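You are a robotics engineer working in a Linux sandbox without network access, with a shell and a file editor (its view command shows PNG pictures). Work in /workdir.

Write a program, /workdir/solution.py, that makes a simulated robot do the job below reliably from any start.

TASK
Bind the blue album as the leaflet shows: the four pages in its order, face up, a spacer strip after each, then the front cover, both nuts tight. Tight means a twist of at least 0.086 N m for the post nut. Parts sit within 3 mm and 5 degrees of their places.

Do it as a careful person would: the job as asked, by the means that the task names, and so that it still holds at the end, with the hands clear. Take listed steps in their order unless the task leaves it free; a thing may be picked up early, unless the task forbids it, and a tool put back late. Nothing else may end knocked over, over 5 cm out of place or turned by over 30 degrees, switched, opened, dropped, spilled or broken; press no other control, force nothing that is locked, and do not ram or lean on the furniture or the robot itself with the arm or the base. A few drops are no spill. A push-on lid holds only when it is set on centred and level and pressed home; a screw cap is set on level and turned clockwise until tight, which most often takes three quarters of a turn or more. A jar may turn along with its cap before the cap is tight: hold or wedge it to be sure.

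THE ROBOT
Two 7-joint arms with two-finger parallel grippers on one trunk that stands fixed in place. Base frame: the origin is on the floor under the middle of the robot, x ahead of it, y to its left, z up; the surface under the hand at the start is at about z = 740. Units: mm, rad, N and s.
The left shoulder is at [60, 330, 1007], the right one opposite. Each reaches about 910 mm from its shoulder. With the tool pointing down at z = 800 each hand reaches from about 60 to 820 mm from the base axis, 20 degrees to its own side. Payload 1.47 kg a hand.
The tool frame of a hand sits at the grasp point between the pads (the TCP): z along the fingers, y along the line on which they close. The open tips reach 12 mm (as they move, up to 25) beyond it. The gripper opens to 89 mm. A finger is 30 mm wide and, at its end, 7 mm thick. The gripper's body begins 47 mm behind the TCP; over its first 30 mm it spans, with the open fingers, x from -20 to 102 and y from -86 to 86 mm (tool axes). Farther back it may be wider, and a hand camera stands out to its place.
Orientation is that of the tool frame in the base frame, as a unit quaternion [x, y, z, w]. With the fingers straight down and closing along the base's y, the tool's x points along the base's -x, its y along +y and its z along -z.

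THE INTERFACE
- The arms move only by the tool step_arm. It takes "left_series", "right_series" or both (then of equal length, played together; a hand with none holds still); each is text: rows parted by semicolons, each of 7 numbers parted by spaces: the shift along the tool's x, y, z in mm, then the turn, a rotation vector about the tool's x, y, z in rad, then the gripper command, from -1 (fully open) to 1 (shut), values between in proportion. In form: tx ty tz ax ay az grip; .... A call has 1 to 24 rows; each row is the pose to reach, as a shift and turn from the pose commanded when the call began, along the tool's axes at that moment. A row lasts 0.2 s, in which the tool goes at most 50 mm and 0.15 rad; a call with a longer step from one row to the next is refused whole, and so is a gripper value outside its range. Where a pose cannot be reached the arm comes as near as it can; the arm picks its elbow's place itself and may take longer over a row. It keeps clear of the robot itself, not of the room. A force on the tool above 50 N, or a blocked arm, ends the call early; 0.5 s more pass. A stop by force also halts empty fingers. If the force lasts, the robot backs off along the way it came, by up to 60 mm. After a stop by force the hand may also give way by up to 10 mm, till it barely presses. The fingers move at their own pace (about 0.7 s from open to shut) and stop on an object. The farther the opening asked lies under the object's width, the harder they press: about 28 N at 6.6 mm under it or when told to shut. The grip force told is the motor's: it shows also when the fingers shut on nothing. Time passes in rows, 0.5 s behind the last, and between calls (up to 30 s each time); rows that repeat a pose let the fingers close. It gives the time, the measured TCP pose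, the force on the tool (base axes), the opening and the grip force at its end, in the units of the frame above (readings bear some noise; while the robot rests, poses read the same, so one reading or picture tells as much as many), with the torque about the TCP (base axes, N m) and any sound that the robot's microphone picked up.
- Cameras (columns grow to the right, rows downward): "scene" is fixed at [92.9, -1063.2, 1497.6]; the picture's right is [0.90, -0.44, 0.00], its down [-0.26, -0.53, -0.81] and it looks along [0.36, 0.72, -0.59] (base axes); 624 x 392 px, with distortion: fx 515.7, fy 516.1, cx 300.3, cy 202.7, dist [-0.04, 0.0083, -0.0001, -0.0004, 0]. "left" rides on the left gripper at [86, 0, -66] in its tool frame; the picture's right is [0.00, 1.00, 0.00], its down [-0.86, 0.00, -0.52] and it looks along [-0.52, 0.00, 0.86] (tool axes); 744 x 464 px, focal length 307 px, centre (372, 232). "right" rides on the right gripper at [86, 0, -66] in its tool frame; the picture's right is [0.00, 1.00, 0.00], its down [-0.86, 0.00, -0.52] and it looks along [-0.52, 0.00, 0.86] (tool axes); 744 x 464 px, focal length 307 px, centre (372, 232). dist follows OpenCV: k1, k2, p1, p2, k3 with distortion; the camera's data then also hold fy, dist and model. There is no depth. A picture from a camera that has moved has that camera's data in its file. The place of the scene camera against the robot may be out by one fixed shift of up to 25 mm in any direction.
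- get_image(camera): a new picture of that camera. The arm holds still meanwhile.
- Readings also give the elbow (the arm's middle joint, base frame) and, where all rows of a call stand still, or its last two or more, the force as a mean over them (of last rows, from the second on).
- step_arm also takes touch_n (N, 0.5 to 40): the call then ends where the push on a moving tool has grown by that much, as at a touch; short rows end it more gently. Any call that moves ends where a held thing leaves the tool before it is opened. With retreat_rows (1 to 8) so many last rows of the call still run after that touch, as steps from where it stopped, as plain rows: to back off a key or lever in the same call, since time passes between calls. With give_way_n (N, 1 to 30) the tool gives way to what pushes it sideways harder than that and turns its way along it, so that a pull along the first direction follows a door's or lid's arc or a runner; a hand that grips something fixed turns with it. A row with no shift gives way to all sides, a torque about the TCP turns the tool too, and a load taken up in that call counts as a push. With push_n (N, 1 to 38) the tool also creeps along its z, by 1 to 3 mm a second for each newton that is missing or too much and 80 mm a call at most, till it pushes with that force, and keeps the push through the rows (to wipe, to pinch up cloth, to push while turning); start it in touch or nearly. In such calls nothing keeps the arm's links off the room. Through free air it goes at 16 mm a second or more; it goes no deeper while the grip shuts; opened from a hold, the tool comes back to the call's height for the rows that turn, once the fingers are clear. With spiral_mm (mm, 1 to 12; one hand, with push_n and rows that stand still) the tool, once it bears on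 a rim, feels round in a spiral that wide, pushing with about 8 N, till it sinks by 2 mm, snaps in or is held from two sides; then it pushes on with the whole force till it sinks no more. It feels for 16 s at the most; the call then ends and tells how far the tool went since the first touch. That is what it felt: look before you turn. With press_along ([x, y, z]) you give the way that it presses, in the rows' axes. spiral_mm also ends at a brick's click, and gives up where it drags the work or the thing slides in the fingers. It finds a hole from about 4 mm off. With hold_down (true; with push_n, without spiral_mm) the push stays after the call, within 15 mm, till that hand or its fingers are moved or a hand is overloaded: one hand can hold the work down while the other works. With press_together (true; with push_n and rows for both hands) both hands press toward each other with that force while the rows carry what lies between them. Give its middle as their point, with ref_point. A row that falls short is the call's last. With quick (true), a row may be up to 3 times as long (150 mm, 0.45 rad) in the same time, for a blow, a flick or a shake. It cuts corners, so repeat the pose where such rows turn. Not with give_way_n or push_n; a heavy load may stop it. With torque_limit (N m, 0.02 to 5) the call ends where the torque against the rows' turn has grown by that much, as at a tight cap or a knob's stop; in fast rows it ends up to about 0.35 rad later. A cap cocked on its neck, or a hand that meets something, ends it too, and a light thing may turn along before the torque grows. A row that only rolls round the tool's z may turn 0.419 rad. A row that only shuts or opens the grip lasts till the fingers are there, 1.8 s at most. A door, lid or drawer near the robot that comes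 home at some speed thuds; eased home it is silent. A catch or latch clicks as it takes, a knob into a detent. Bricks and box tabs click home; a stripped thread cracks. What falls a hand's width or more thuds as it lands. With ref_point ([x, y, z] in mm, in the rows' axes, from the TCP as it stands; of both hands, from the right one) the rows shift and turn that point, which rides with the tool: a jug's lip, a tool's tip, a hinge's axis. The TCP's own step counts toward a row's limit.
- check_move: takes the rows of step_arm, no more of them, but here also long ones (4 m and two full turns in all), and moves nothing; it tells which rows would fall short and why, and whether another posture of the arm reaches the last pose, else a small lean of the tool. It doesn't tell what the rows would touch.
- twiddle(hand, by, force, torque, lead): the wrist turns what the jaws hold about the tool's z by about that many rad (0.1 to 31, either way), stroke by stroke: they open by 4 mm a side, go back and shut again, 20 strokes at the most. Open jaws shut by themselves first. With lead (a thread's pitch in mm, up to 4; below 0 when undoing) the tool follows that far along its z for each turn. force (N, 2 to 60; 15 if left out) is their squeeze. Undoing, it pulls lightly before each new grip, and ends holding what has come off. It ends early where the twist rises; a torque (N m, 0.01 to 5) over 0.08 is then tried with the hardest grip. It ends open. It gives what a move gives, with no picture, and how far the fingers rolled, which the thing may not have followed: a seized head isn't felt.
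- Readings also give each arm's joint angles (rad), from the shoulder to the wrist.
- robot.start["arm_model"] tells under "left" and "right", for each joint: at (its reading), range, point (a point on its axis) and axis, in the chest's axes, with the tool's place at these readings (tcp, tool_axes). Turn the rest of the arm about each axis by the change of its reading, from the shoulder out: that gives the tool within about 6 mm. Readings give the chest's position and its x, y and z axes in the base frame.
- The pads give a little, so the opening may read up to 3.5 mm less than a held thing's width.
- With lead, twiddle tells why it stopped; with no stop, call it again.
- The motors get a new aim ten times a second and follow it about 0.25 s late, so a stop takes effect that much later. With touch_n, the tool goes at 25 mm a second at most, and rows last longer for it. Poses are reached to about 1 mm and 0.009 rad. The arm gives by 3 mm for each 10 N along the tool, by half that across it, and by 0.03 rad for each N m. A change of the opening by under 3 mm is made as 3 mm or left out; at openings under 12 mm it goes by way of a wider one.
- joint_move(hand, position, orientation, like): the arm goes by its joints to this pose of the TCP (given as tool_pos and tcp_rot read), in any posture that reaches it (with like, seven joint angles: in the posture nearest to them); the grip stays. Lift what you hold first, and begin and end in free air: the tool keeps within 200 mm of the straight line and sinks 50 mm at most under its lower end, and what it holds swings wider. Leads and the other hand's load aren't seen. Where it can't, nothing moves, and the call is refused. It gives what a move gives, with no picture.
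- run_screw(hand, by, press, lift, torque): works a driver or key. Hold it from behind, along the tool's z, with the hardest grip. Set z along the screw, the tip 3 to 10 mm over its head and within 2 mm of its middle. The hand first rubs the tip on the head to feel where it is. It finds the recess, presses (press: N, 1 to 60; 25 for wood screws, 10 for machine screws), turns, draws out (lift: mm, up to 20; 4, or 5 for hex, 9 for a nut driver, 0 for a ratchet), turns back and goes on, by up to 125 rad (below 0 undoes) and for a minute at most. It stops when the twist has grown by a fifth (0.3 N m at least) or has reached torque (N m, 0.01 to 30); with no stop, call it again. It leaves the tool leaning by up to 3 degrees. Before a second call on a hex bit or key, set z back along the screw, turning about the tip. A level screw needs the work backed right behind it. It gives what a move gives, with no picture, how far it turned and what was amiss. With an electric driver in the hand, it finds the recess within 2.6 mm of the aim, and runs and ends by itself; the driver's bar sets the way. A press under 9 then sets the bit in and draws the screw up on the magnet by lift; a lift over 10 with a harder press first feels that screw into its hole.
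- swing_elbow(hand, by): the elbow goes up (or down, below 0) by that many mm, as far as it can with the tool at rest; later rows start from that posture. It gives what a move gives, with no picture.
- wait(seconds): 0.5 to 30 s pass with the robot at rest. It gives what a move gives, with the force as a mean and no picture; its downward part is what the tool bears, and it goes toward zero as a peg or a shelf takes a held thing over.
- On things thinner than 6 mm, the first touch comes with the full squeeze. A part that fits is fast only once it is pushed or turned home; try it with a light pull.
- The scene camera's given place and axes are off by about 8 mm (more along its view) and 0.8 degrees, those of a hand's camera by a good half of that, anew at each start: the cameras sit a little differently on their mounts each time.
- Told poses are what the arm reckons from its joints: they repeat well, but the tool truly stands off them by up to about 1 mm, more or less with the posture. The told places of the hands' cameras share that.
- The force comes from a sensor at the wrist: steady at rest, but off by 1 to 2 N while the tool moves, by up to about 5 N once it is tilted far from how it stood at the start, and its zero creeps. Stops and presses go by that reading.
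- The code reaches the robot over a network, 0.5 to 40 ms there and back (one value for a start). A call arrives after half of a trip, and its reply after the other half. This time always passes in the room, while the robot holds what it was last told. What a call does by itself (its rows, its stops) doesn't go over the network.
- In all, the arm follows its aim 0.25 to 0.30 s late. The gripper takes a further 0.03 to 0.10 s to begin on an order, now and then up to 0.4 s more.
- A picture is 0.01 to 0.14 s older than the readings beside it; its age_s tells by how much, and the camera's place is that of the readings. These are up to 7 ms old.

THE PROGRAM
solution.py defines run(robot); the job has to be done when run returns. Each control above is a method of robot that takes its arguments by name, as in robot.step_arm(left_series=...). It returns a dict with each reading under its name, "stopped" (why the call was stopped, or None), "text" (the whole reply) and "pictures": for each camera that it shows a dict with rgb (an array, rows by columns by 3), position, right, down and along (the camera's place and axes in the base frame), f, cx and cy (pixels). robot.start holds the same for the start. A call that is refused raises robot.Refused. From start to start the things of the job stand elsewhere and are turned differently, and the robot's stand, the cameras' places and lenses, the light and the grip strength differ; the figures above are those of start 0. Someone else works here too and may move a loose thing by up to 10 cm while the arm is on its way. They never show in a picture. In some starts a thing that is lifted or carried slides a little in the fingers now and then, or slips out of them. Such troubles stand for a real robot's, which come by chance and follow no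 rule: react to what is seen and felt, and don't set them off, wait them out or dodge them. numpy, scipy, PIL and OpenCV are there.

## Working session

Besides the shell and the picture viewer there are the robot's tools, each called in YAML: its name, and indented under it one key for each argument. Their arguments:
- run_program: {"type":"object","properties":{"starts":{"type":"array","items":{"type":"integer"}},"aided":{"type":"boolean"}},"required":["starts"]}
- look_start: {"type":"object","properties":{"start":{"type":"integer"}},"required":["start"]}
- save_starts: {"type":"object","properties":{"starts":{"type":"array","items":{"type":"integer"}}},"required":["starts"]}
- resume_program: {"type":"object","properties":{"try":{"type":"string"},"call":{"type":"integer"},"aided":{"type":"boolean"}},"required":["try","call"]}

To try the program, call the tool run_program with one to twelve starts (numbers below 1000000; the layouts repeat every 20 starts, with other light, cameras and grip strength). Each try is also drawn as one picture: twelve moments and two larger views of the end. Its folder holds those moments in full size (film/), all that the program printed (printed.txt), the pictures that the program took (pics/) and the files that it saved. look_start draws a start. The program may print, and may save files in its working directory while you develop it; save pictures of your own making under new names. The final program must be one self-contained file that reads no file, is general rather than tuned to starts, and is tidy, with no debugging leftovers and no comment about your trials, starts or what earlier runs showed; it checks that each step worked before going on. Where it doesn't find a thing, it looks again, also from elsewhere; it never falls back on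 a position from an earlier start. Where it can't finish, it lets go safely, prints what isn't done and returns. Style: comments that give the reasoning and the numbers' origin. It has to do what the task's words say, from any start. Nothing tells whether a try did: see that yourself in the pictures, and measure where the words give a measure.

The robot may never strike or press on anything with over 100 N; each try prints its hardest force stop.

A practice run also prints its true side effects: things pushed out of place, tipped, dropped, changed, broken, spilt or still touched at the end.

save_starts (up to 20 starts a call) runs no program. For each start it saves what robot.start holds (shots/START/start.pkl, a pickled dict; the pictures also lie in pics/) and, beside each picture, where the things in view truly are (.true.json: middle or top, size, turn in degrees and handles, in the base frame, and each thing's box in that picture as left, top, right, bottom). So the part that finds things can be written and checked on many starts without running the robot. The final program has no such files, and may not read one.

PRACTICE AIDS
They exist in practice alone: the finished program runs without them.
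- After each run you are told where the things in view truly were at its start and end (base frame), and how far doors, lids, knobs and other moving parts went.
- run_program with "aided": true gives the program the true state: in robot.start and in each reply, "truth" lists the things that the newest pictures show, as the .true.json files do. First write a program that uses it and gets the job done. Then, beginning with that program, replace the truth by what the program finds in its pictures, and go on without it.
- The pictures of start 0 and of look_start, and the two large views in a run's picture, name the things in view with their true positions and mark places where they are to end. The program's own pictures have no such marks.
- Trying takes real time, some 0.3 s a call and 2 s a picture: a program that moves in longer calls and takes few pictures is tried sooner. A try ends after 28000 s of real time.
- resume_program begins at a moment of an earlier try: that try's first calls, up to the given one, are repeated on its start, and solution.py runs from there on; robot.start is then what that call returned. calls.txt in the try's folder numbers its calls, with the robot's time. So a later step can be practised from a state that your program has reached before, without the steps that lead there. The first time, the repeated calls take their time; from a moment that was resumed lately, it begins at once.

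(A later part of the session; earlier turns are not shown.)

View /workdir/v/a.png

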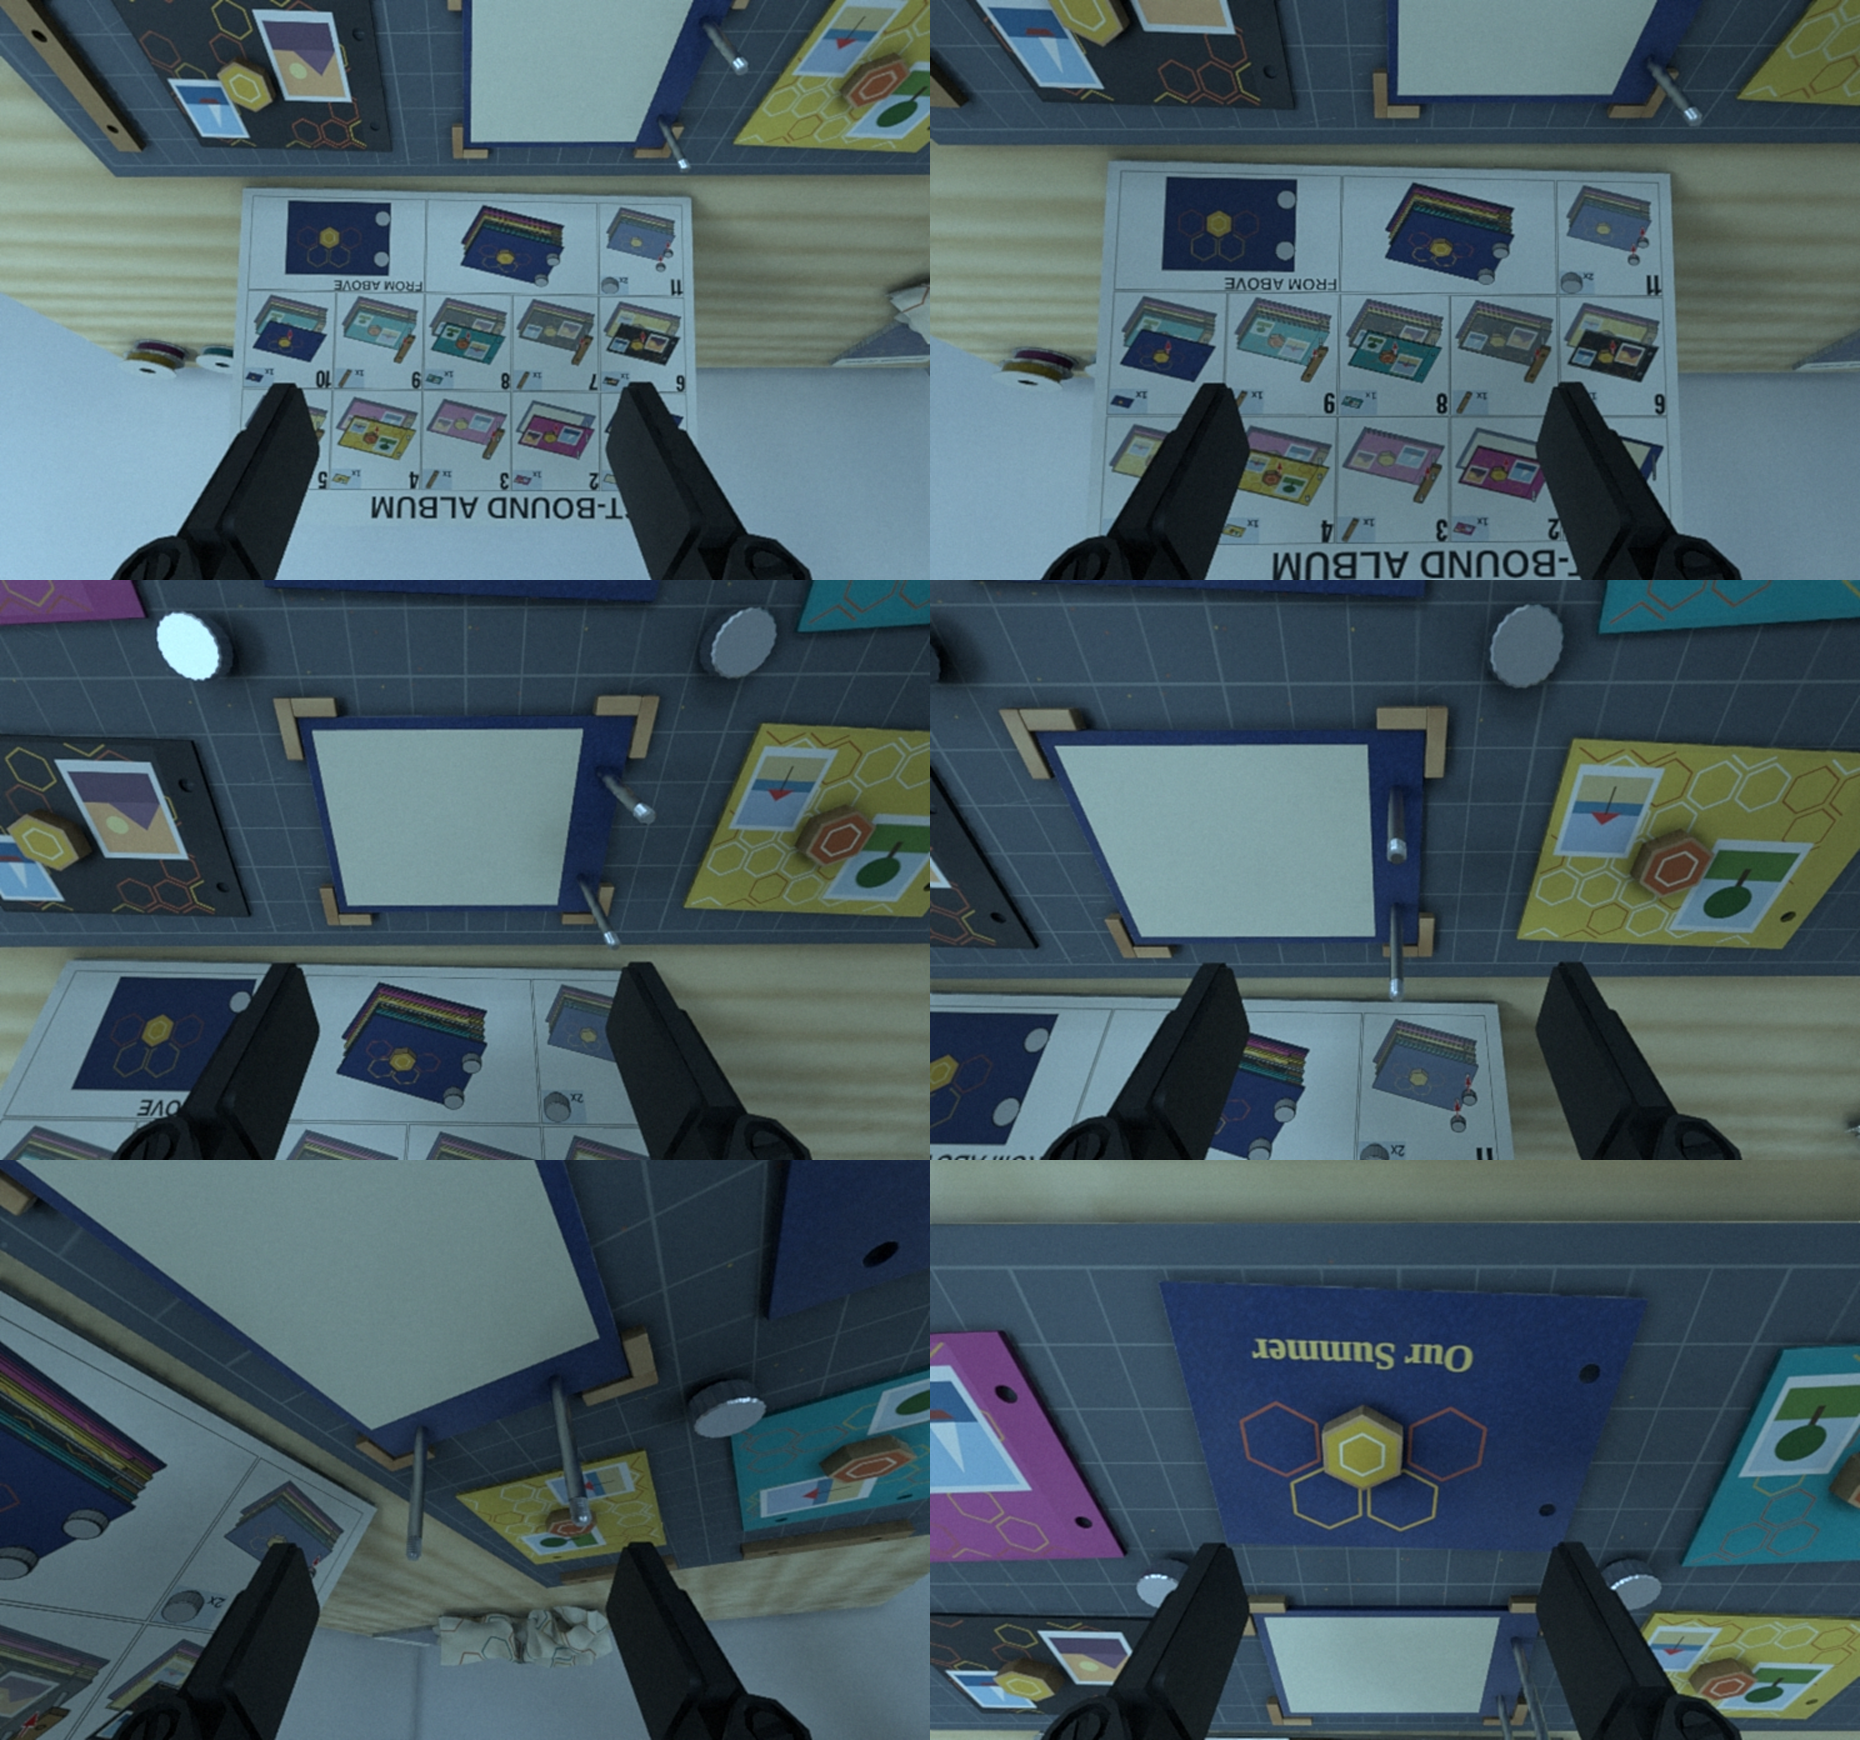

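View /workdir/v/b.png

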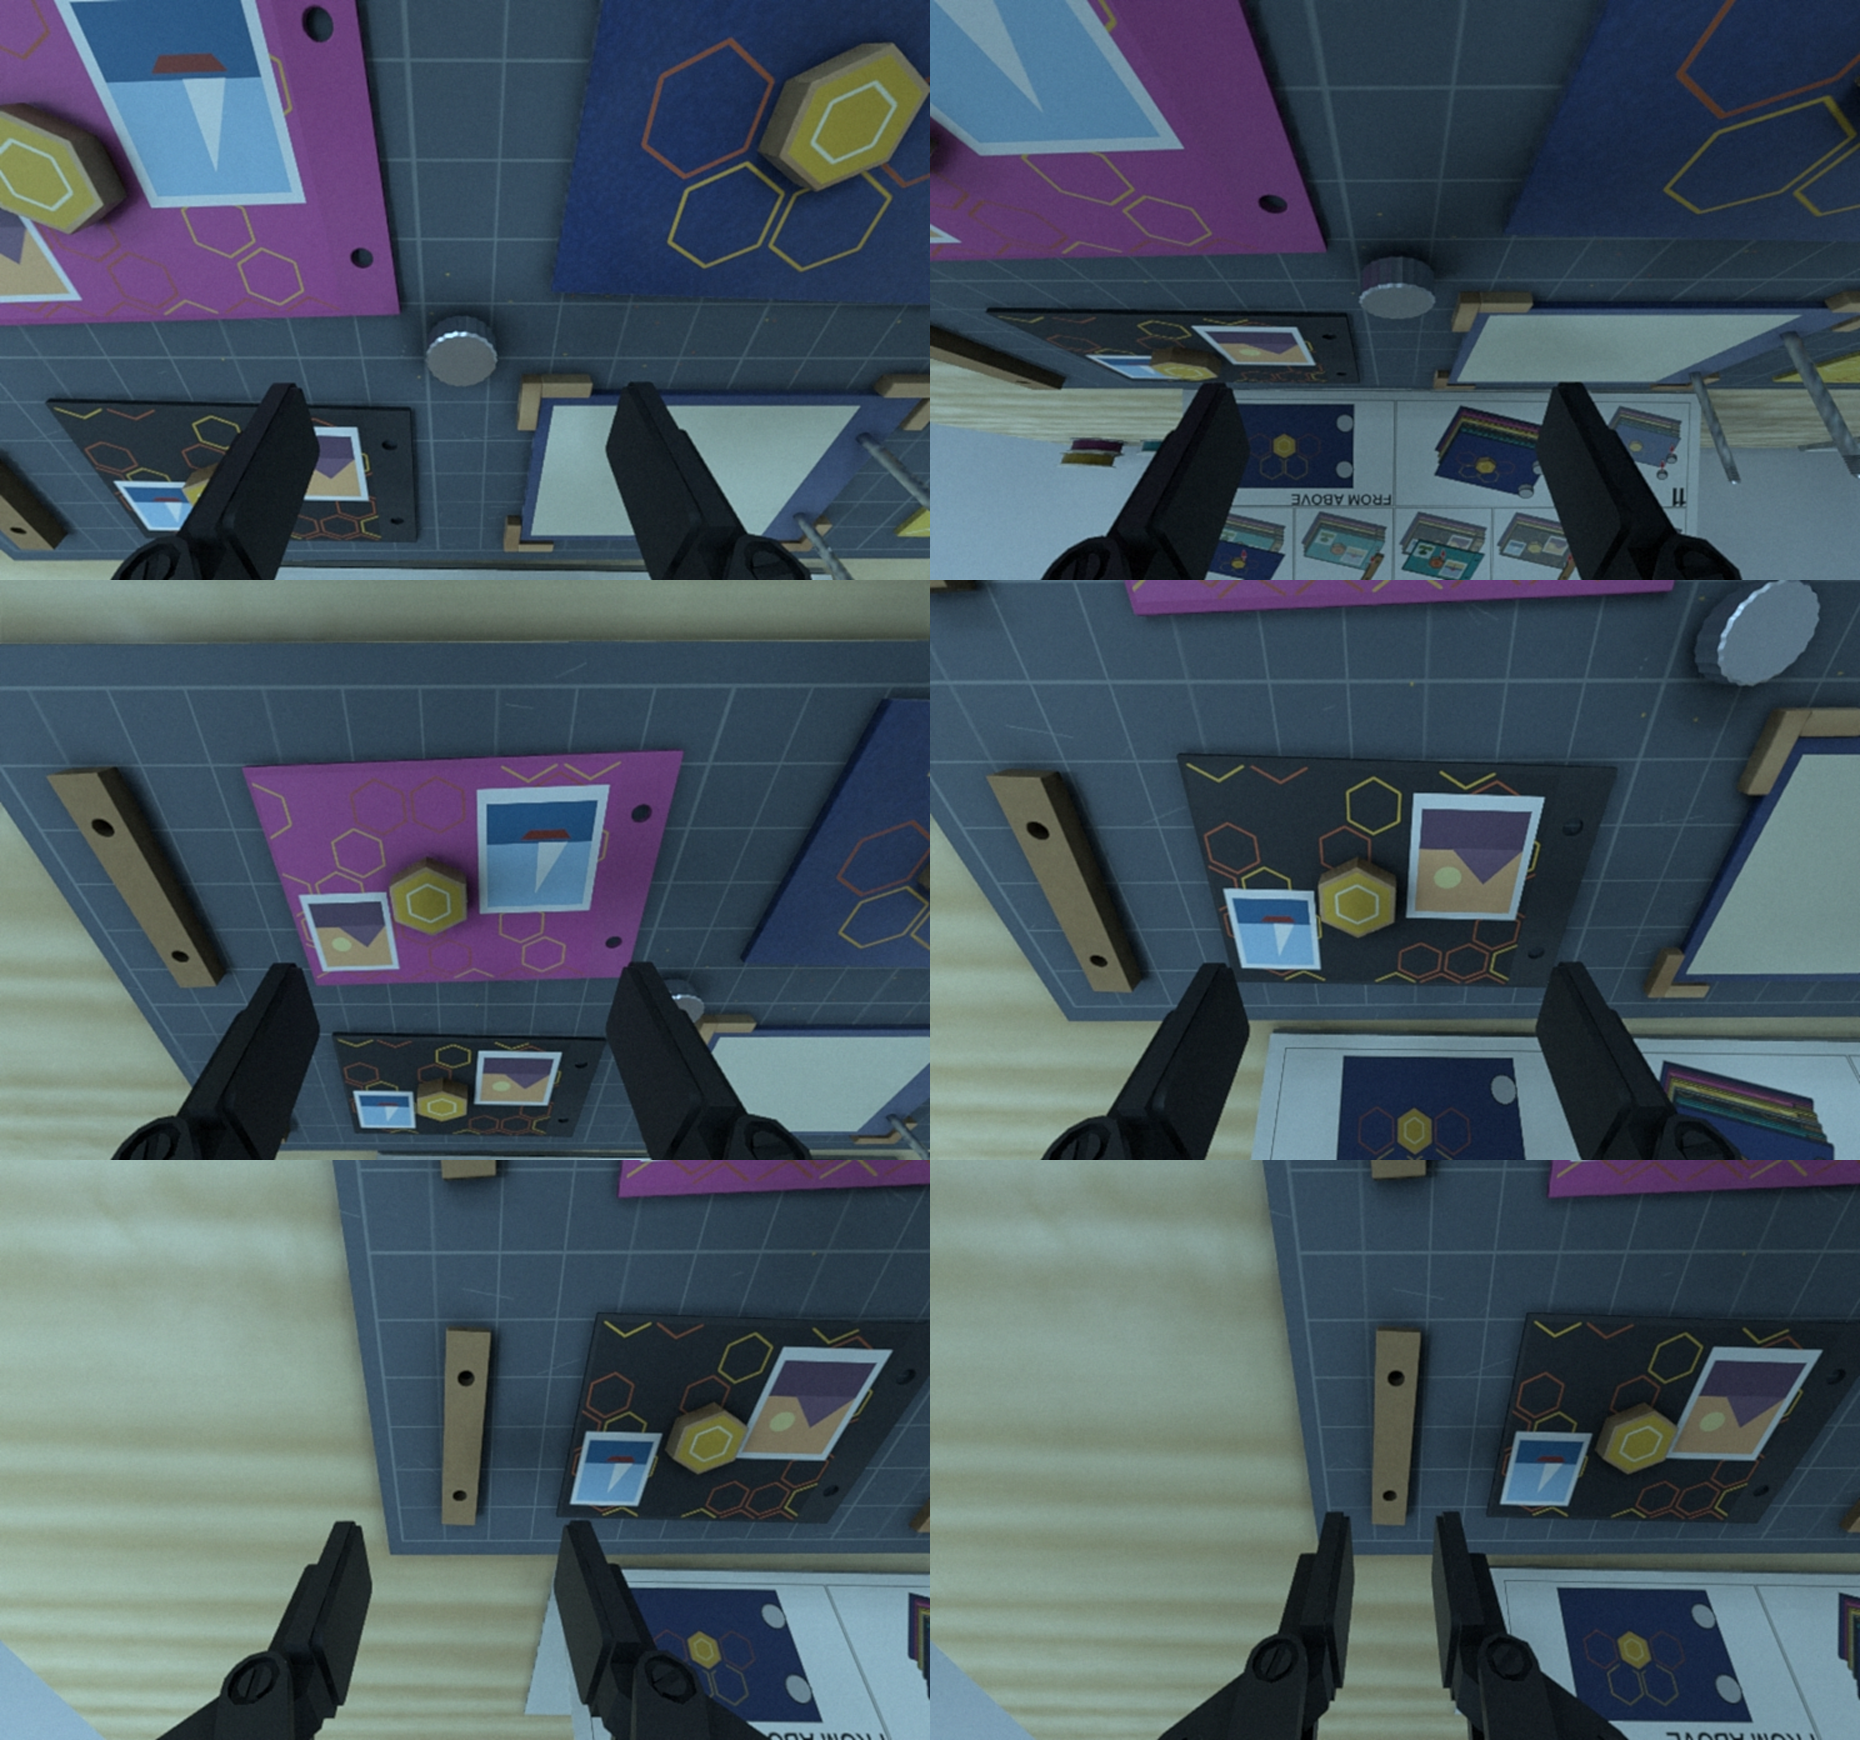

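```bash
cd /workdir; cat > base.py <<'E'
import numpy as np, pickle, time
from scipy.spatial.transform import Rotation as Rot
DOWN=np.diag([-1.,1.,-1.])
def tool(yaw=0.,pitch=0.,roll=0.):
    return Rot.from_euler('z',yaw,degrees=True).as_matrix()@DOWN@Rot.from_euler('yx',[pitch,roll],degrees=True).as_matrix()
LOG=[]
class Arm:
    def __init__(s,robot,name):
        s.r=robot;s.n=name;s.take(robot.start);s.g=1-2*s.w/88.8;s.g=float(np.clip(s.g,-1,1));s.cp=s.p.copy();s.cR=s.R.copy()
    def take(s,o):
        s.o=o;s.p=np.array(o[s.n+'_tool_pos'],float);s.R=Rot.from_quat(o[s.n+'_tcp_rot']).as_matrix()
        s.w=o[s.n+'_grip_width'];s.F=np.array(o[s.n+'_contact_force']);s.T=np.array(o[s.n+'_ft_torque'])
    def rows(s,rows,**kw):
        txt='; '.join(' '.join('%.5f'%v for v in r) for r in rows)
        o=s.r.step_arm(**{s.n+'_series':txt},**kw);s.take(o)
        r=np.array(rows[-1]);
        if o['stopped']: s.cp=s.p.copy();s.cR=s.R.copy()
        else: s.cp=s.cp+s.cR@r[:3];s.cR=s.cR@Rot.from_rotvec(r[3:6]).as_matrix()
        return o
    def move(s,p,R=None,step=40,hold=0,**kw):
        R=s.cR if R is None else R
        p=np.array(p,float)
        while True:
            d=s.cR.T@(p-s.cp);a=Rot.from_matrix(s.cR.T@R).as_rotvec()
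            n=max(1,int(np.ceil(max(np.linalg.norm(d)/step,np.linalg.norm(a)/.14))))
            o=s.rows([[*(d*min(k,n)/n),*(a*min(k,n)/n),s.g] for k in range(1,min(n+hold,24)+1)],**kw)
            if n<=24 or o['stopped']:break
        print(s.n,'to',p.round(1),'err',(s.p-p).round(2),Rot.from_matrix(R.T@s.R).as_rotvec().round(4),'F',s.F,'T',s.T,'t',o['t'],o['stopped'],'q',o[s.n+'_joint angles'])
        return o
    def grip(s,w):
        s.g=float(np.clip(1-2*w/88.8,-1,1));o=s.rows([[0]*6+[s.g]]);print('grip',w,s.w,o[s.n+'_grip_force'],o['t'],'F',s.F);return o
    def wait(s,t=.5):
        o=s.r.wait(seconds=t);s.take(o);print('  wait err',(s.p-s.cp).round(2),Rot.from_matrix(s.cR.T@s.R).as_rotvec().round(4),'F',s.F)
    def look(s,tag=''):
        o=s.r.get_image(camera=s.n)
        pic=o['pictures'][s.n]
        LOG.append(dict(tag=tag,arm=s.n,pic=pic,p=s.p.copy(),R=s.R.copy(),cp=s.cp.copy(),cR=s.cR.copy(),w=s.w,truth=o.get('truth'),o={k:v for k,v in o.items() if k!='pictures'},q=s.o[s.n+'_joint angles']))
        return pic
def dump(): pickle.dump(LOG,open('log.pkl','wb'))
E
cat > ex2.py <<'E'
def run(robot):
    L=Arm(robot,'left');R=Arm(robot,'right')
    L.move([400,350,1000],tool())
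    R.move([585,-50,900],tool());R.wait();R.wait();R.wait(2)
    for k in range(4): R.move([585,-50,900],tool())
    for k in range(1,9): R.move([585+.25*k,-50,900],tool())
    for k in range(1,9): R.move([587,-50-.25*k,900],tool(),hold=2)
    for k in range(4):
        R.move([500,-150,900],tool());R.move([585,-50,900],tool())
    for k in range(3):
        R.move([500,-150,900],tool());R.move([585,-50,900],tool(),hold=4)
    for k in range(5):
        R.move([585,-50,900-4*k],tool(),step=2)
    def over(A,x,y,h,yaw=0,pitch=0,tag=''):
        # camera looks at (x,y,752) from distance h
        T=tool(yaw,pitch);al=T@np.array([-.517,0,.856]);c=np.array([x,y,752])-h*al
        A.move(c-T@np.array([86,0,-66]),T,hold=2);A.look(tag)
    for yaw,pitch,h in [(0,0,215),(0,25,170),(-45,10,190),(-90,10,190),(-135,10,190)]:
        over(R,585,-50,h,yaw,pitch,'back')
    R.move([500,-150,900],tool())
    for (x,y,n) in [(422,-50,'front'),(435,-264,'pink'),(590,-264,'black')]:
        over(R,x,y,125,0,25,n);over(R,x,y,160,0,0,n)
    over(R,590,-395,120,0,25,'strip');over(R,590,-395,130,-90,0,'strip')
    R.move([450,-400,950],tool())
    L.move([500,150,900],tool())
    for yaw,pitch,h in [(0,0,215),(0,25,170),(45,10,190),(90,10,190),(135,10,190)]:
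        over(L,585,-50,h,yaw,pitch,'back')
    L.move([500,150,900],tool())
    for (x,y,n) in [(435,166,'teal'),(590,166,'yellow')]:
        over(L,x,y,125,0,25,n);over(L,x,y,160,0,0,n)
    dump()
E
cat base.py ex2.py > solution.py
```

```text
(no output)
```

run_program:
  starts: [1]

```text
start 1: the program ran to its end; ended at 115 s after 92 calls; force stops 0; side effects: none; picture: runs/004_start1/film.png
truly, at the start (base frame, mm): pink page middle [435.0, -264.0, 755.0], turned -88.0 degrees; spacer strip middle [435.0, -395.0, 753.0], turned -87.0 degrees; yellow page middle [590.0, 166.0, 755.0], turned -93.0 degrees; spacer strip middle [435.0, 295.0, 753.0], turned -92.0 degrees; black page middle [590.0, -264.0, 755.0], turned -92.0 degrees; spacer strip middle [590.0, -395.0, 753.0], turned -93.0 degrees; teal page middle [435.0, 166.0, 755.0], turned -87.0 degrees; spacer strip middle [590.0, 295.0, 753.0], turned -88.0 degrees; front cover middle [422.0, -50.0, 755.0], turned -92.0 degrees; post nut middle [498.0, -163.0, 757.0], turned -90.0 degrees; post nut middle [498.0, 63.0, 757.0], turned -90.0 degrees; grey project board middle [510.0, -50.0, 747.0], turned -90.0 degrees; back cover middle [585.0, -50.0, 781.0], turned -90.0 degrees
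truly, at the end (base frame, mm): pink page middle [435.0, -264.0, 755.0], turned -88.0 degrees; spacer strip middle [435.0, -395.0, 753.0], turned -87.0 degrees; yellow page middle [590.0, 166.0, 755.0], turned -93.0 degrees; spacer strip middle [435.0, 295.0, 753.0], turned -92.0 degrees; black page middle [590.0, -264.0, 755.0], turned -92.0 degrees; spacer strip middle [590.0, -395.0, 753.0], turned -93.0 degrees; teal page middle [435.0, 166.0, 755.0], turned -87.0 degrees; spacer strip middle [590.0, 295.0, 753.0], turned -88.0 degrees; front cover middle [422.0, -50.0, 755.0], turned -92.0 degrees; post nut middle [498.0, -163.0, 757.0], turned -90.0 degrees; post nut middle [498.0, 63.0, 757.0], turned -90.0 degrees; back cover middle [585.0, -50.0, 781.0], turned -90.0 degrees; grey project board middle [510.0, -50.0, 747.0], turned -90.0 degrees; album leaflet middle [808.0, -63.0, 873.0], turned -86.0 degrees; napkin middle [780.0, 511.0, 767.0], its own corners [[679.0, 617.0, 785.0], [717.0, 480.0, 740.0], [872.0, 416.0, 748.0], [931.0, 497.0, 755.0]], 23% lying open
 F [ 0.1 -0.3  0.3] T [ 0.02 -0.02 -0.02] t 84.2 None q [-0.346, 0.998, 0.428, 1.131, -0.365, 1.524, -3.06]
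right to [ 590.  -413.8  797.3] err [-0.9   0.49  0.32] [ 0.0014  0.0042 -0.0014] F [ 0.1  0.  -0.1] T [-0.01  0.    0.  ] t 87.5 None q [-0.353, 0.457, 0.209, 1.963, -0.133, 0.737, -1.637]
right to [ 450. -400.  950.] err [-1.1  0.6  0.2] [ 0.     0.004 -0.004] F [-0.1  0.1 -0.1] T [-0.02 -0.01  0.01] t 90.8 None q [0.784, -0.368, -0.885, 2.32, -0.321, 1.087, -3.056]
left to [500. 150. 900.] err [ 0.3 -0.5  0.2] [-0.002  0.    -0.002] F [0.1 0.7 0. ] T [-0.11  0.    0.  ] t 92.7 None q [0.717, 0.105, -0.335, 2.126, 0.042, 0.92, -2.782]
left to [559.8 -50.  870. ] err [ 0.25 -0.3  -0.34] [0. 0. 0.] F [ 0.   0.2 -0.8] T [-0.04  0.    0.  ] t 94.8 None q [0.806, 0.637, -0.211, 1.443, 0.143, 1.075, -2.573]
left to [616.9 -50.  824.9] err [-19.39   0.3   16.53] [-0.002  -0.1514 -0.0004] F [-0.6 -0.4  0.7] T [ 0.01 -0.1  -0.02] t 96.7 None q [0.581, 1.236, -0.108, 0.436, 0.246, 1.717, -2.602]
left to [588.3 -46.7 849.3] err [-23.15  -0.25  10.2 ] [ 0.1062 -0.0994  0.0218] F [-0.4  0.4 -1. ] T [-0.08 -0.07  0.01] t 99.7 None q [0.901, 0.609, -0.361, 1.571, 0.372, 0.93, -1.974]
left to [585.  -45.3 849.3] err [-22.8   -0.04  10.4 ] [0.1497 0.0002 0.0273] F [-0.4  1.2 -1. ] T [-0.19 -0.07 -0.01] t 101.8 None q [1.079, 0.555, -0.522, 1.749, 0.483, 0.724, -1.267]
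left to [581.7 -46.7 849.3] err [-22.85  -0.25  10.5 ] [0.0999 0.1072 0.0185] F [ 0.1  1.1 -1.4] T [-0.15 -0.04 -0.04] t 104.0 None q [1.316, 0.59, -0.737, 1.831, 0.539, 0.614, -0.475]
left to [500. 150. 900.] err [-29.7  -0.4  -2.9] [ 0.     -0.1522  0.002 ] F [ 0.3  0.6 -0.9] T [-0.08  0.04 -0.03] t 108.2 None q [1.033, -0.08, -0.593, 2.37, -0.168, 0.707, -2.583]
left to [471.7 166.  780.1] err [-11.2   -0.6   -5.73] [ 0.005  -0.1474  0.0052] F [-0.5 -0.7  0. ] T [ 0.06 -0.05 -0.04] t 110.0 None q [0.824, 0.433, -0.499, 2.105, 0.37, 0.963, -3.07]
left to [438.3 166.  823. ] err [-17.78  -0.2  -11.16] [ 0.002  -0.1462  0.    ] F [ 0.3  0.6 -0.8] T [-0.09  0.03 -0.02] t 111.7 None q [1.045, -0.024, -0.611, 2.623, -0.185, 0.41, -2.545]
left to [626.7 166.  780.1] err [-12.7   -0.5   17.47] [-0.0004 -0.1514  0.002 ] F [-0.5 -0.8  0.1] T [ 0.07 -0.06 -0.05] t 113.7 None q [0.51, 0.812, -0.358, 1.368, 0.328, 1.3, -3.06]
left to [593.3 166.  823. ] err [-18.88  -0.3   12.24] [-0.002  -0.1482  0.    ] F [ 0.3  0.7 -0.8] T [-0.08  0.03 -0.01] t 115.4 None q [0.705, 0.344, -0.396, 2.08, 0.141, 0.607, -2.913]
```

```bash
cd /workdir; cut -c1-220 runs/004_start1/printed.txt
```

```text
left to [ 400.  350. 1000.] err [-0.6  0.1  0. ] [0.002 0.    0.   ] F [-0.1 -0.1 -0.4] T [ 0.02 -0.01  0.  ] t 1.7 None q [0.51, -0.531, -0.476, 2.382, -0.244, 1.25, -2.972]
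right to [585. -50. 900.] err [-0.8 -0.5 -1.1] [0.004 0.004 0.002] F [-0.1  0.1 -0.2] T [ 0.   -0.03  0.  ] t 4.0 None q [1.166, 0.668, -0.897, 1.567, 0.55, 1.182, -2.983]
  wait err [-0.9 -0.2 -0.6] [0.002 0.002 0.   ] F [ 0.   0.  -0.3]
  wait err [-0.9 -0.2 -0.6] [0.002 0.002 0.   ] F [-0.1 -0.4  0. ]
  wait err [-0.9 -0.2 -0.6] [0.002 0.002 0.   ] F [ 0.1  0.  -0.1]
right to [585. -50. 900.] err [-0.9 -0.2 -0.6] [0.002 0.002 0.   ] F [0.1 0.  0. ] T [0. 0. 0.] t 9.3 None q [1.168, 0.667, -0.897, 1.569, 0.55, 1.18, -2.983]
right to [585. -50. 900.] err [-0.9 -0.2 -0.6] [0.002 0.002 0.   ] F [ 0.1  0.1 -0.1] T [-0.01  0.    0.  ] t 10.0 None q [1.168, 0.667, -0.897, 1.569, 0.55, 1.18, -2.983]
right to [585. -50. 900.] err [-0.9 -0.2 -0.6] [0.002 0.002 0.   ] F [ 0.  -0.1  0.2] T [ 0.01 -0.01  0.  ] t 10.7 None q [1.168, 0.667, -0.897, 1.569, 0.55, 1.18, -2.983]
right to [585. -50. 900.] err [-0.9 -0.2 -0.6] [0.002 0.002 0.   ] F [-0.2  0.1 -0.1] T [-0.01 -0.05 -0.01] t 11.4 None q [1.168, 0.667, -0.897, 1.569, 0.55, 1.18, -2.983]
right to [585.2 -50.  900. ] err [-1.15 -0.2  -0.6 ] [0.002 0.002 0.   ] F [-0.2  0.1 -0.1] T [-0.03 -0.04  0.  ] t 12.2 None q [1.168, 0.667, -0.897, 1.569, 0.55, 1.18, -2.983]
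right to [585.5 -50.  900. ] err [-1.4 -0.2 -0.6] [0.002 0.002 0.   ] F [0.1 0.1 0. ] T [-0.01  0.01  0.  ] t 12.9 None q [1.168, 0.667, -0.897, 1.569, 0.55, 1.18, -2.983]
right to [585.8 -50.  900. ] err [-0.95  0.1  -0.5 ] [0.002 0.004 0.   ] F [ 0.1 -0.1 -0.1] T [0.03 0.   0.  ] t 13.6 None q [1.164, 0.668, -0.895, 1.564, 0.55, 1.182, -2.981]
right to [586. -50. 900.] err [-1.1 -0.1 -0.3] [0.002 0.002 0.   ] F [0. 0. 0.] T [ 0.   -0.01  0.  ] t 14.4 None q [1.164, 0.668, -0.895, 1.566, 0.55, 1.182, -2.981]
right to [586.2 -50.  900. ] err [-1.35  0.   -0.4 ] [0.002 0.002 0.   ] F [-0.1 -0.1 -0.2] T [ 0.02 -0.03  0.  ] t 15.1 None q [1.164, 0.668, -0.895, 1.566, 0.55, 1.182, -2.981]
right to [586.5 -50.  900. ] err [-0.7 -0.4 -0.5] [0.002 0.004 0.   ] F [-0.1 -0.2 -0.2] T [ 0.02 -0.02  0.  ] t 15.8 None q [1.161, 0.67, -0.894, 1.562, 0.55, 1.182, -2.983]
right to [586.8 -50.  900. ] err [-0.95 -0.4  -0.5 ] [0.002 0.002 0.   ] F [ 0.  -0.1 -0.2] T [0.01 0.   0.  ] t 16.5 None q [1.161, 0.67, -0.894, 1.562, 0.55, 1.182, -2.983]
right to [587. -50. 900.] err [-1.2 -0.4 -0.5] [0.002 0.002 0.   ] F [-0.1 -0.3 -0.2] T [ 0.04 -0.03  0.  ] t 17.3 None q [1.161, 0.67, -0.894, 1.562, 0.55, 1.182, -2.983]
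right to [587.  -50.2 900. ] err [-1.2  -0.15 -0.5 ] [0.002 0.002 0.   ] F [ 0.   0.1 -0.2] T [-0.02 -0.01 -0.01] t 18.4 None q [1.161, 0.67, -0.894, 1.562, 0.55, 1.182, -2.983]
right to [587.  -50.5 900. ] err [-1.2  0.1 -0.5] [0.002 0.002 0.   ] F [-0.2 -0.4 -0.3] T [ 0.06 -0.04  0.  ] t 19.5 None q [1.161, 0.67, -0.894, 1.562, 0.55, 1.182, -2.983]
right to [587.  -50.8 900. ] err [-1.2   0.35 -0.5 ] [0.002 0.002 0.   ] F [0.1 0.1 0. ] T [-0.01  0.    0.  ] t 20.6 None q [1.161, 0.67, -0.894, 1.562, 0.55, 1.182, -2.983]
right to [587. -51. 900.] err [-1.2  0.6 -0.5] [0.002 0.002 0.   ] F [-0.1 -0.2 -0.2] T [ 0.02 -0.02  0.  ] t 21.8 None q [1.161, 0.67, -0.894, 1.562, 0.55, 1.182, -2.983]
right to [587.  -51.2 900. ] err [-1.2   0.85 -0.5 ] [0.002 0.002 0.   ] F [-0.1 -0.1 -0.2] T [ 0.01 -0.02 -0.01] t 22.9 None q [1.161, 0.67, -0.894, 1.562, 0.55, 1.182, -2.983]
right to [587.  -51.5 900. ] err [-0.7 -0.4 -0.3] [0.002 0.002 0.   ] F [-0.1  0.  -0.3] T [ 0.   -0.02 -0.01] t 24.0 None q [1.159, 0.668, -0.894, 1.564, 0.55, 1.182, -2.985]
right to [587.  -51.8 900. ] err [-0.6  -0.15 -0.3 ] [0.002 0.002 0.   ] F [-0.1 -0.1 -0.1] T [ 0.02 -0.02 -0.01] t 25.1 None q [1.159, 0.668, -0.894, 1.564, 0.55, 1.182, -2.985]
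right to [587. -52. 900.] err [-0.6  0.1 -0.3] [0.002 0.002 0.   ] F [-0.1  0.  -0.2] T [ 0.   -0.01  0.  ] t 26.3 None q [1.159, 0.668, -0.894, 1.564, 0.55, 1.182, -2.985]
right to [ 500. -150.  900.] err [-1.1  0.1 -0.3] [0.    0.002 0.   ] F [ 0.4 -0.3 -0.2] T [0.05 0.05 0.  ] t 27.8 None q [1.363, 0.173, -1.007, 2.128, 0.183, 0.93, -2.887]
right to [585. -50. 900.] err [-0.7  0.1 -0.4] [0.006 0.004 0.002] F [ 0.6 -0.3  0.1] T [0.04 0.07 0.  ] t 29.1 None q [1.105, 0.625, -0.799, 1.569, 0.473, 1.157, -2.937]
right to [ 500. -150.  900.] err [-0.7  0.3 -0.7] [0.    0.002 0.   ] F [ 0.2 -0.6 -0.2] T [0.08 0.03 0.  ] t 30.6 None q [1.372, 0.18, -1.018, 2.126, 0.19, 0.93, -2.892]
right to [585. -50. 900.] err [-1.   0.1 -0.7] [0.004 0.006 0.002] F [ 0.1 -0.5 -0.2] T [0.06 0.   0.  ] t 31.9 None q [1.108, 0.627, -0.805, 1.569, 0.478, 1.157, -2.939]
right to [ 500. -150.  900.] err [-1.  -0.1  0.1] [0.    0.002 0.   ] F [ 0.2 -0.3  0.1] T [0.04 0.02 0.  ] t 33.4 None q [1.379, 0.178, -1.023, 2.128, 0.188, 0.932, -2.892]
right to [585. -50. 900.] err [-0.2  0.4 -0.4] [0.004 0.004 0.002] F [ 0.6 -0.5  0.4] T [ 0.06  0.06 -0.01] t 34.7 None q [1.112, 0.63, -0.812, 1.567, 0.483, 1.161, -2.943]
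right to [ 500. -150.  900.] err [-0.9  0.9 -0.6] [0.002 0.002 0.002] F [ 0.1  0.1 -0.4] T [-0.03  0.02 -0.01] t 36.8 None q [1.386, 0.185, -1.03, 2.124, 0.197, 0.934, -2.897]
right to [585. -50. 900.] err [-0.9  0.2 -0.3] [0.002 0.002 0.   ] F [ 0.1 -0.1  0. ] T [0.01 0.01 0.  ] t 38.9 None q [1.117, 0.628, -0.815, 1.573, 0.487, 1.157, -2.946]
right to [ 500. -150.  900.] err [-0.4  0.7  0.1] [0.002 0.002 0.002] F [ 0.3 -0.3  0.1] T [0.04 0.04 0.  ] t 40.9 None q [1.417, 0.195, -1.065, 2.122, 0.211, 0.937, -2.908]
right to [585. -50. 900.] err [-0.8  0.  -0.7] [0.002 0.002 0.   ] F [-0.1  0.  -0.2] T [ 0.   -0.01  0.01] t 43.8 None q [1.133, 0.639, -0.84, 1.573, 0.504, 1.161, -2.957]
right to [ 500. -150.  900.] err [-1.   0.2 -0.5] [0.    0.002 0.   ] F [ 0.1 -0.4  0. ] T [0.05 0.   0.  ] t 45.3 None q [1.433, 0.199, -1.084, 2.126, 0.218, 0.935, -2.913]
right to [585. -50. 900.] err [-1.1  0.3 -0.8] [0.002 0.002 0.   ] F [ 0.1 -0.1  0. ] T [ 0.01  0.01 -0.01] t 47.4 None q [1.141, 0.644, -0.852, 1.574, 0.513, 1.164, -2.962]
right to [ 500. -150.  900.] err [0.1 0.9 0.5] [0.002 0.002 0.   ] F [-0.3  0.   0. ] T [-0.01 -0.04  0.  ] t 49.5 None q [1.449, 0.209, -1.101, 2.119, 0.23, 0.942, -2.922]
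right to [585. -50. 900.] err [-0.4  0.1  0. ] [0.002 0.002 0.   ] F [-0.1 -0.3  0. ] T [ 0.04 -0.01  0.  ] t 52.4 None q [1.14, 0.646, -0.853, 1.569, 0.517, 1.168, -2.964]
right to [585. -50. 900.] err [-0.5  0.1 -0.1] [0.002 0.002 0.   ] F [-0.3 -0.3  0. ] T [ 0.03 -0.05 -0.01] t 53.1 None q [1.14, 0.646, -0.853, 1.569, 0.517, 1.168, -2.964]
right to [585. -50. 896.] err [-0.1  0.  -0.9] [0.002 0.004 0.   ] F [ 0.3 -0.3  0.3] T [0.03 0.05 0.  ] t 54.1 None q [1.138, 0.651, -0.848, 1.574, 0.518, 1.159, -2.965]
right to [585. -50. 892.] err [-1.  -0.4 -0.4] [0.002 0.004 0.   ] F [0.4 0.1 0. ] T [-0.02  0.06  0.  ] t 55.0 None q [1.138, 0.653, -0.845, 1.583, 0.522, 1.148, -2.967]
right to [585. -50. 888.] err [-0.9 -0.4 -0.4] [0.002 0.004 0.002] F [ 0.2 -0.3 -0.2] T [0.03 0.02 0.  ] t 55.9 None q [1.134, 0.656, -0.841, 1.587, 0.524, 1.141, -2.969]
right to [585. -50. 884.] err [-0.7 -0.2 -0.8] [0.002 0.002 0.002] F [ 0.2 -0.4  0. ] T [0.05 0.03 0.  ] t 56.8 None q [1.133, 0.661, -0.836, 1.592, 0.527, 1.131, -2.971]
right to [559.8 -50.  870. ] err [-1.35  0.2   0.16] [0.002 0.002 0.   ] F [ 0.3  0.  -0.1] T [0.   0.04 0.  ] t 58.0 None q [1.204, 0.602, -0.843, 1.723, 0.508, 1.052, -2.953]
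right to [616.9 -50.  824.9] err [-2.89  0.2  -0.47] [ 0.0039 -0.0051  0.0009] F [ 0.  -0.2  0.5] T [ 0.   -0.05 -0.01] t 60.7 None q [0.384, 1.265, 0.065, 0.435, 0.11, 1.84, -2.719]
right to [588.3 -53.3 849.3] err [-1.35 -0.15 -0.3 ] [-0.0005 -0.003  -0.0002] F [0.3 0.  0.1] T [-0.01  0.03  0.  ] t 62.8 None q [0.45, 0.583, -0.026, 1.573, 0.202, 1.054, -2.035]
right to [585.  -54.7 849.3] err [-0.8   0.34 -0.4 ] [ 0.0069 -0.0004  0.002 ] F [ 0.1 -0.1  0.2] T [0.   0.02 0.  ] t 65.0 None q [0.586, 0.494, -0.175, 1.752, 0.323, 0.859, -1.34]
right to [581.7 -53.3 849.3] err [-1.05  0.55  0.1 ] [-0.001   0.0007  0.0001] F [ 0.1 -0.1 -0.4] T [0.01 0.01 0.01] t 67.1 None q [0.778, 0.445, -0.333, 1.876, 0.304, 0.695, -0.517]
right to [ 500. -150.  900.] err [-1.3 -0.1 -0.8] [0.002 0.006 0.   ] F [-0.1 -0.2 -0.6] T [ 0.03 -0.01  0.  ] t 71.1 None q [0.475, 0.098, -0.089, 2.129, 0.012, 0.92, -2.761]
right to [458.7 -50.  780.1] err [-1.2   0.2  -0.23] [ 0.0043  0.0012 -0.0011] F [ 0.2 -0.6  0.3] T [ 0.05 -0.01 -0.03] t 73.0 None q [0.539, 0.597, -0.021, 1.754, 0.237, 1.189, -2.758]
right to [425.3 -50.  823. ] err [-0.88  0.3  -0.26] [ 0.     0.002 -0.002] F [ 0.3  0.  -0.1] T [-0.02  0.03  0.01] t 74.8 None q [0.707, 0.188, -0.052, 2.265, 0.017, 0.688, -2.501]
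right to [ 471.7 -264.   780.1] err [-0.7   0.2   0.07] [-0.002  -0.0007 -0.0004] F [-0.1  0.   0.4] T [-0.03 -0.05  0.01] t 76.9 None q [0.161, 0.438, -0.031, 2.012, 0.077, 1.124, -3.061]
right to [ 438.3 -264.   823. ] err [-1.08  0.2  -0.46] [-0.002  0.004  0.004] F [ 0.3 -0.2 -0.3] T [0.03 0.04 0.  ] t 78.7 None q [0.197, -0.03, -0.024, 2.543, 0.003, 0.63, -2.969]
right to [ 626.7 -264.   780.1] err [-1.    0.3  -0.33] [0.0015 0.0012 0.0024] F [0.  0.1 0.4] T [-0.04 -0.04  0.01] t 80.7 None q [0.105, 0.946, -0.009, 1.138, 0.047, 1.494, -3.056]
right to [ 593.3 -264.   823. ] err [-1.38  0.5   0.24] [ 0.    -0.002  0.   ] F [ 0.4 -0.1  0.1] T [0.   0.06 0.01] t 82.4 None q [0.136, 0.4, -0.012, 1.955, 0.007, 0.787, -3.023]
right to [ 627.2 -395.   775.2] err [-1.13 -0.2  -0.25] [-0.0004 -0.0031  0.002 ] F [ 0.1 -0.3  0.3] T [ 0.02 -0.02 -0.02] t 84.2 None q [-0.346, 0.998, 0.428, 1.131, -0.365, 1.524, -3.06]
right to [ 590.  -413.8  797.3] err [-0.9   0.49  0.32] [ 0.0014  0.0042 -0.0014] F [ 0.1  0.  -0.1] T [-0.01  0.    0.  ] t 87.5 None q [-0.353, 0.457, 0.209, 1.963, -0.133, 0.737, -1.637]
right to [ 450. -400.  950.] err [-1.1  0.6  0.2] [ 0.     0.004 -0.004] F [-0.1  0.1 -0.1] T [-0.02 -0.01  0.01] t 90.8 None q [0.784, -0.368, -0.885, 2.32, -0.321, 1.087, -3.056]
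left to [500. 150. 900.] err [ 0.3 -0.5  0.2] [-0.002  0.    -0.002] F [0.1 0.7 0. ] T [-0.11  0.    0.  ] t 92.7 None q [0.717, 0.105, -0.335, 2.126, 0.042, 0.92, -2.782]
left to [559.8 -50.  870. ] err [ 0.25 -0.3  -0.34] [0. 0. 0.] F [ 0.   0.2 -0.8] T [-0.04  0.    0.  ] t 94.8 None q [0.806, 0.637, -0.211, 1.443, 0.143, 1.075, -2.573]
left to [616.9 -50.  824.9] err [-19.39   0.3   16.53] [-0.002  -0.1514 -0.0004] F [-0.6 -0.4  0.7] T [ 0.01 -0.1  -0.02] t 96.7 None q [0.581, 1.236, -0.108, 0.436, 0.246, 1.717, -2.602]
left to [588.3 -46.7 849.3] err [-23.15  -0.25  10.2 ] [ 0.1062 -0.0994  0.0218] F [-0.4  0.4 -1. ] T [-0.08 -0.07  0.01] t 99.7 None q [0.901, 0.609, -0.361, 1.571, 0.372, 0.93, -1.974]
left to [585.  -45.3 849.3] err [-22.8   -0.04  10.4 ] [0.1497 0.0002 0.0273] F [-0.4  1.2 -1. ] T [-0.19 -0.07 -0.01] t 101.8 None q [1.079, 0.555, -0.522, 1.749, 0.483, 0.724, -1.267]
left to [581.7 -46.7 849.3] err [-22.85  -0.25  10.5 ] [0.0999 0.1072 0.0185] F [ 0.1  1.1 -1.4] T [-0.15 -0.04 -0.04] t 104.0 None q [1.316, 0.59, -0.737, 1.831, 0.539, 0.614, -0.475]
left to [500. 150. 900.] err [-29.7  -0.4  -2.9] [ 0.     -0.1522  0.002 ] F [ 0.3  0.6 -0.9] T [-0.08  0.04 -0.03] t 108.2 None q [1.033, -0.08, -0.593, 2.37, -0.168, 0.707, -2.583]
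left to [471.7 166.  780.1] err [-11.2   -0.6   -5.73] [ 0.005  -0.1474  0.0052] F [-0.5 -0.7  0. ] T [ 0.06 -0.05 -0.04] t 110.0 None q [0.824, 0.433, -0.499, 2.105, 0.37, 0.963, -3.07]
left to [438.3 166.  823. ] err [-17.78  -0.2  -11.16] [ 0.002  -0.1462  0.    ] F [ 0.3  0.6 -0.8] T [-0.09  0.03 -0.02] t 111.7 None q [1.045, -0.024, -0.611, 2.623, -0.185, 0.41, -2.545]
left to [626.7 166.  780.1] err [-12.7   -0.5   17.47] [-0.0004 -0.1514  0.002 ] F [-0.5 -0.8  0.1] T [ 0.07 -0.06 -0.05] t 113.7 None q [0.51, 0.812, -0.358, 1.368, 0.328, 1.3, -3.06]
left to [593.3 166.  823. ] err [-18.88  -0.3   12.24] [-0.002  -0.1482  0.    ] F [ 0.3  0.7 -0.8] T [-0.08  0.03 -0.01] t 115.4 None q [0.705, 0.344, -0.396, 2.08, 0.141, 0.607, -2.913]
```

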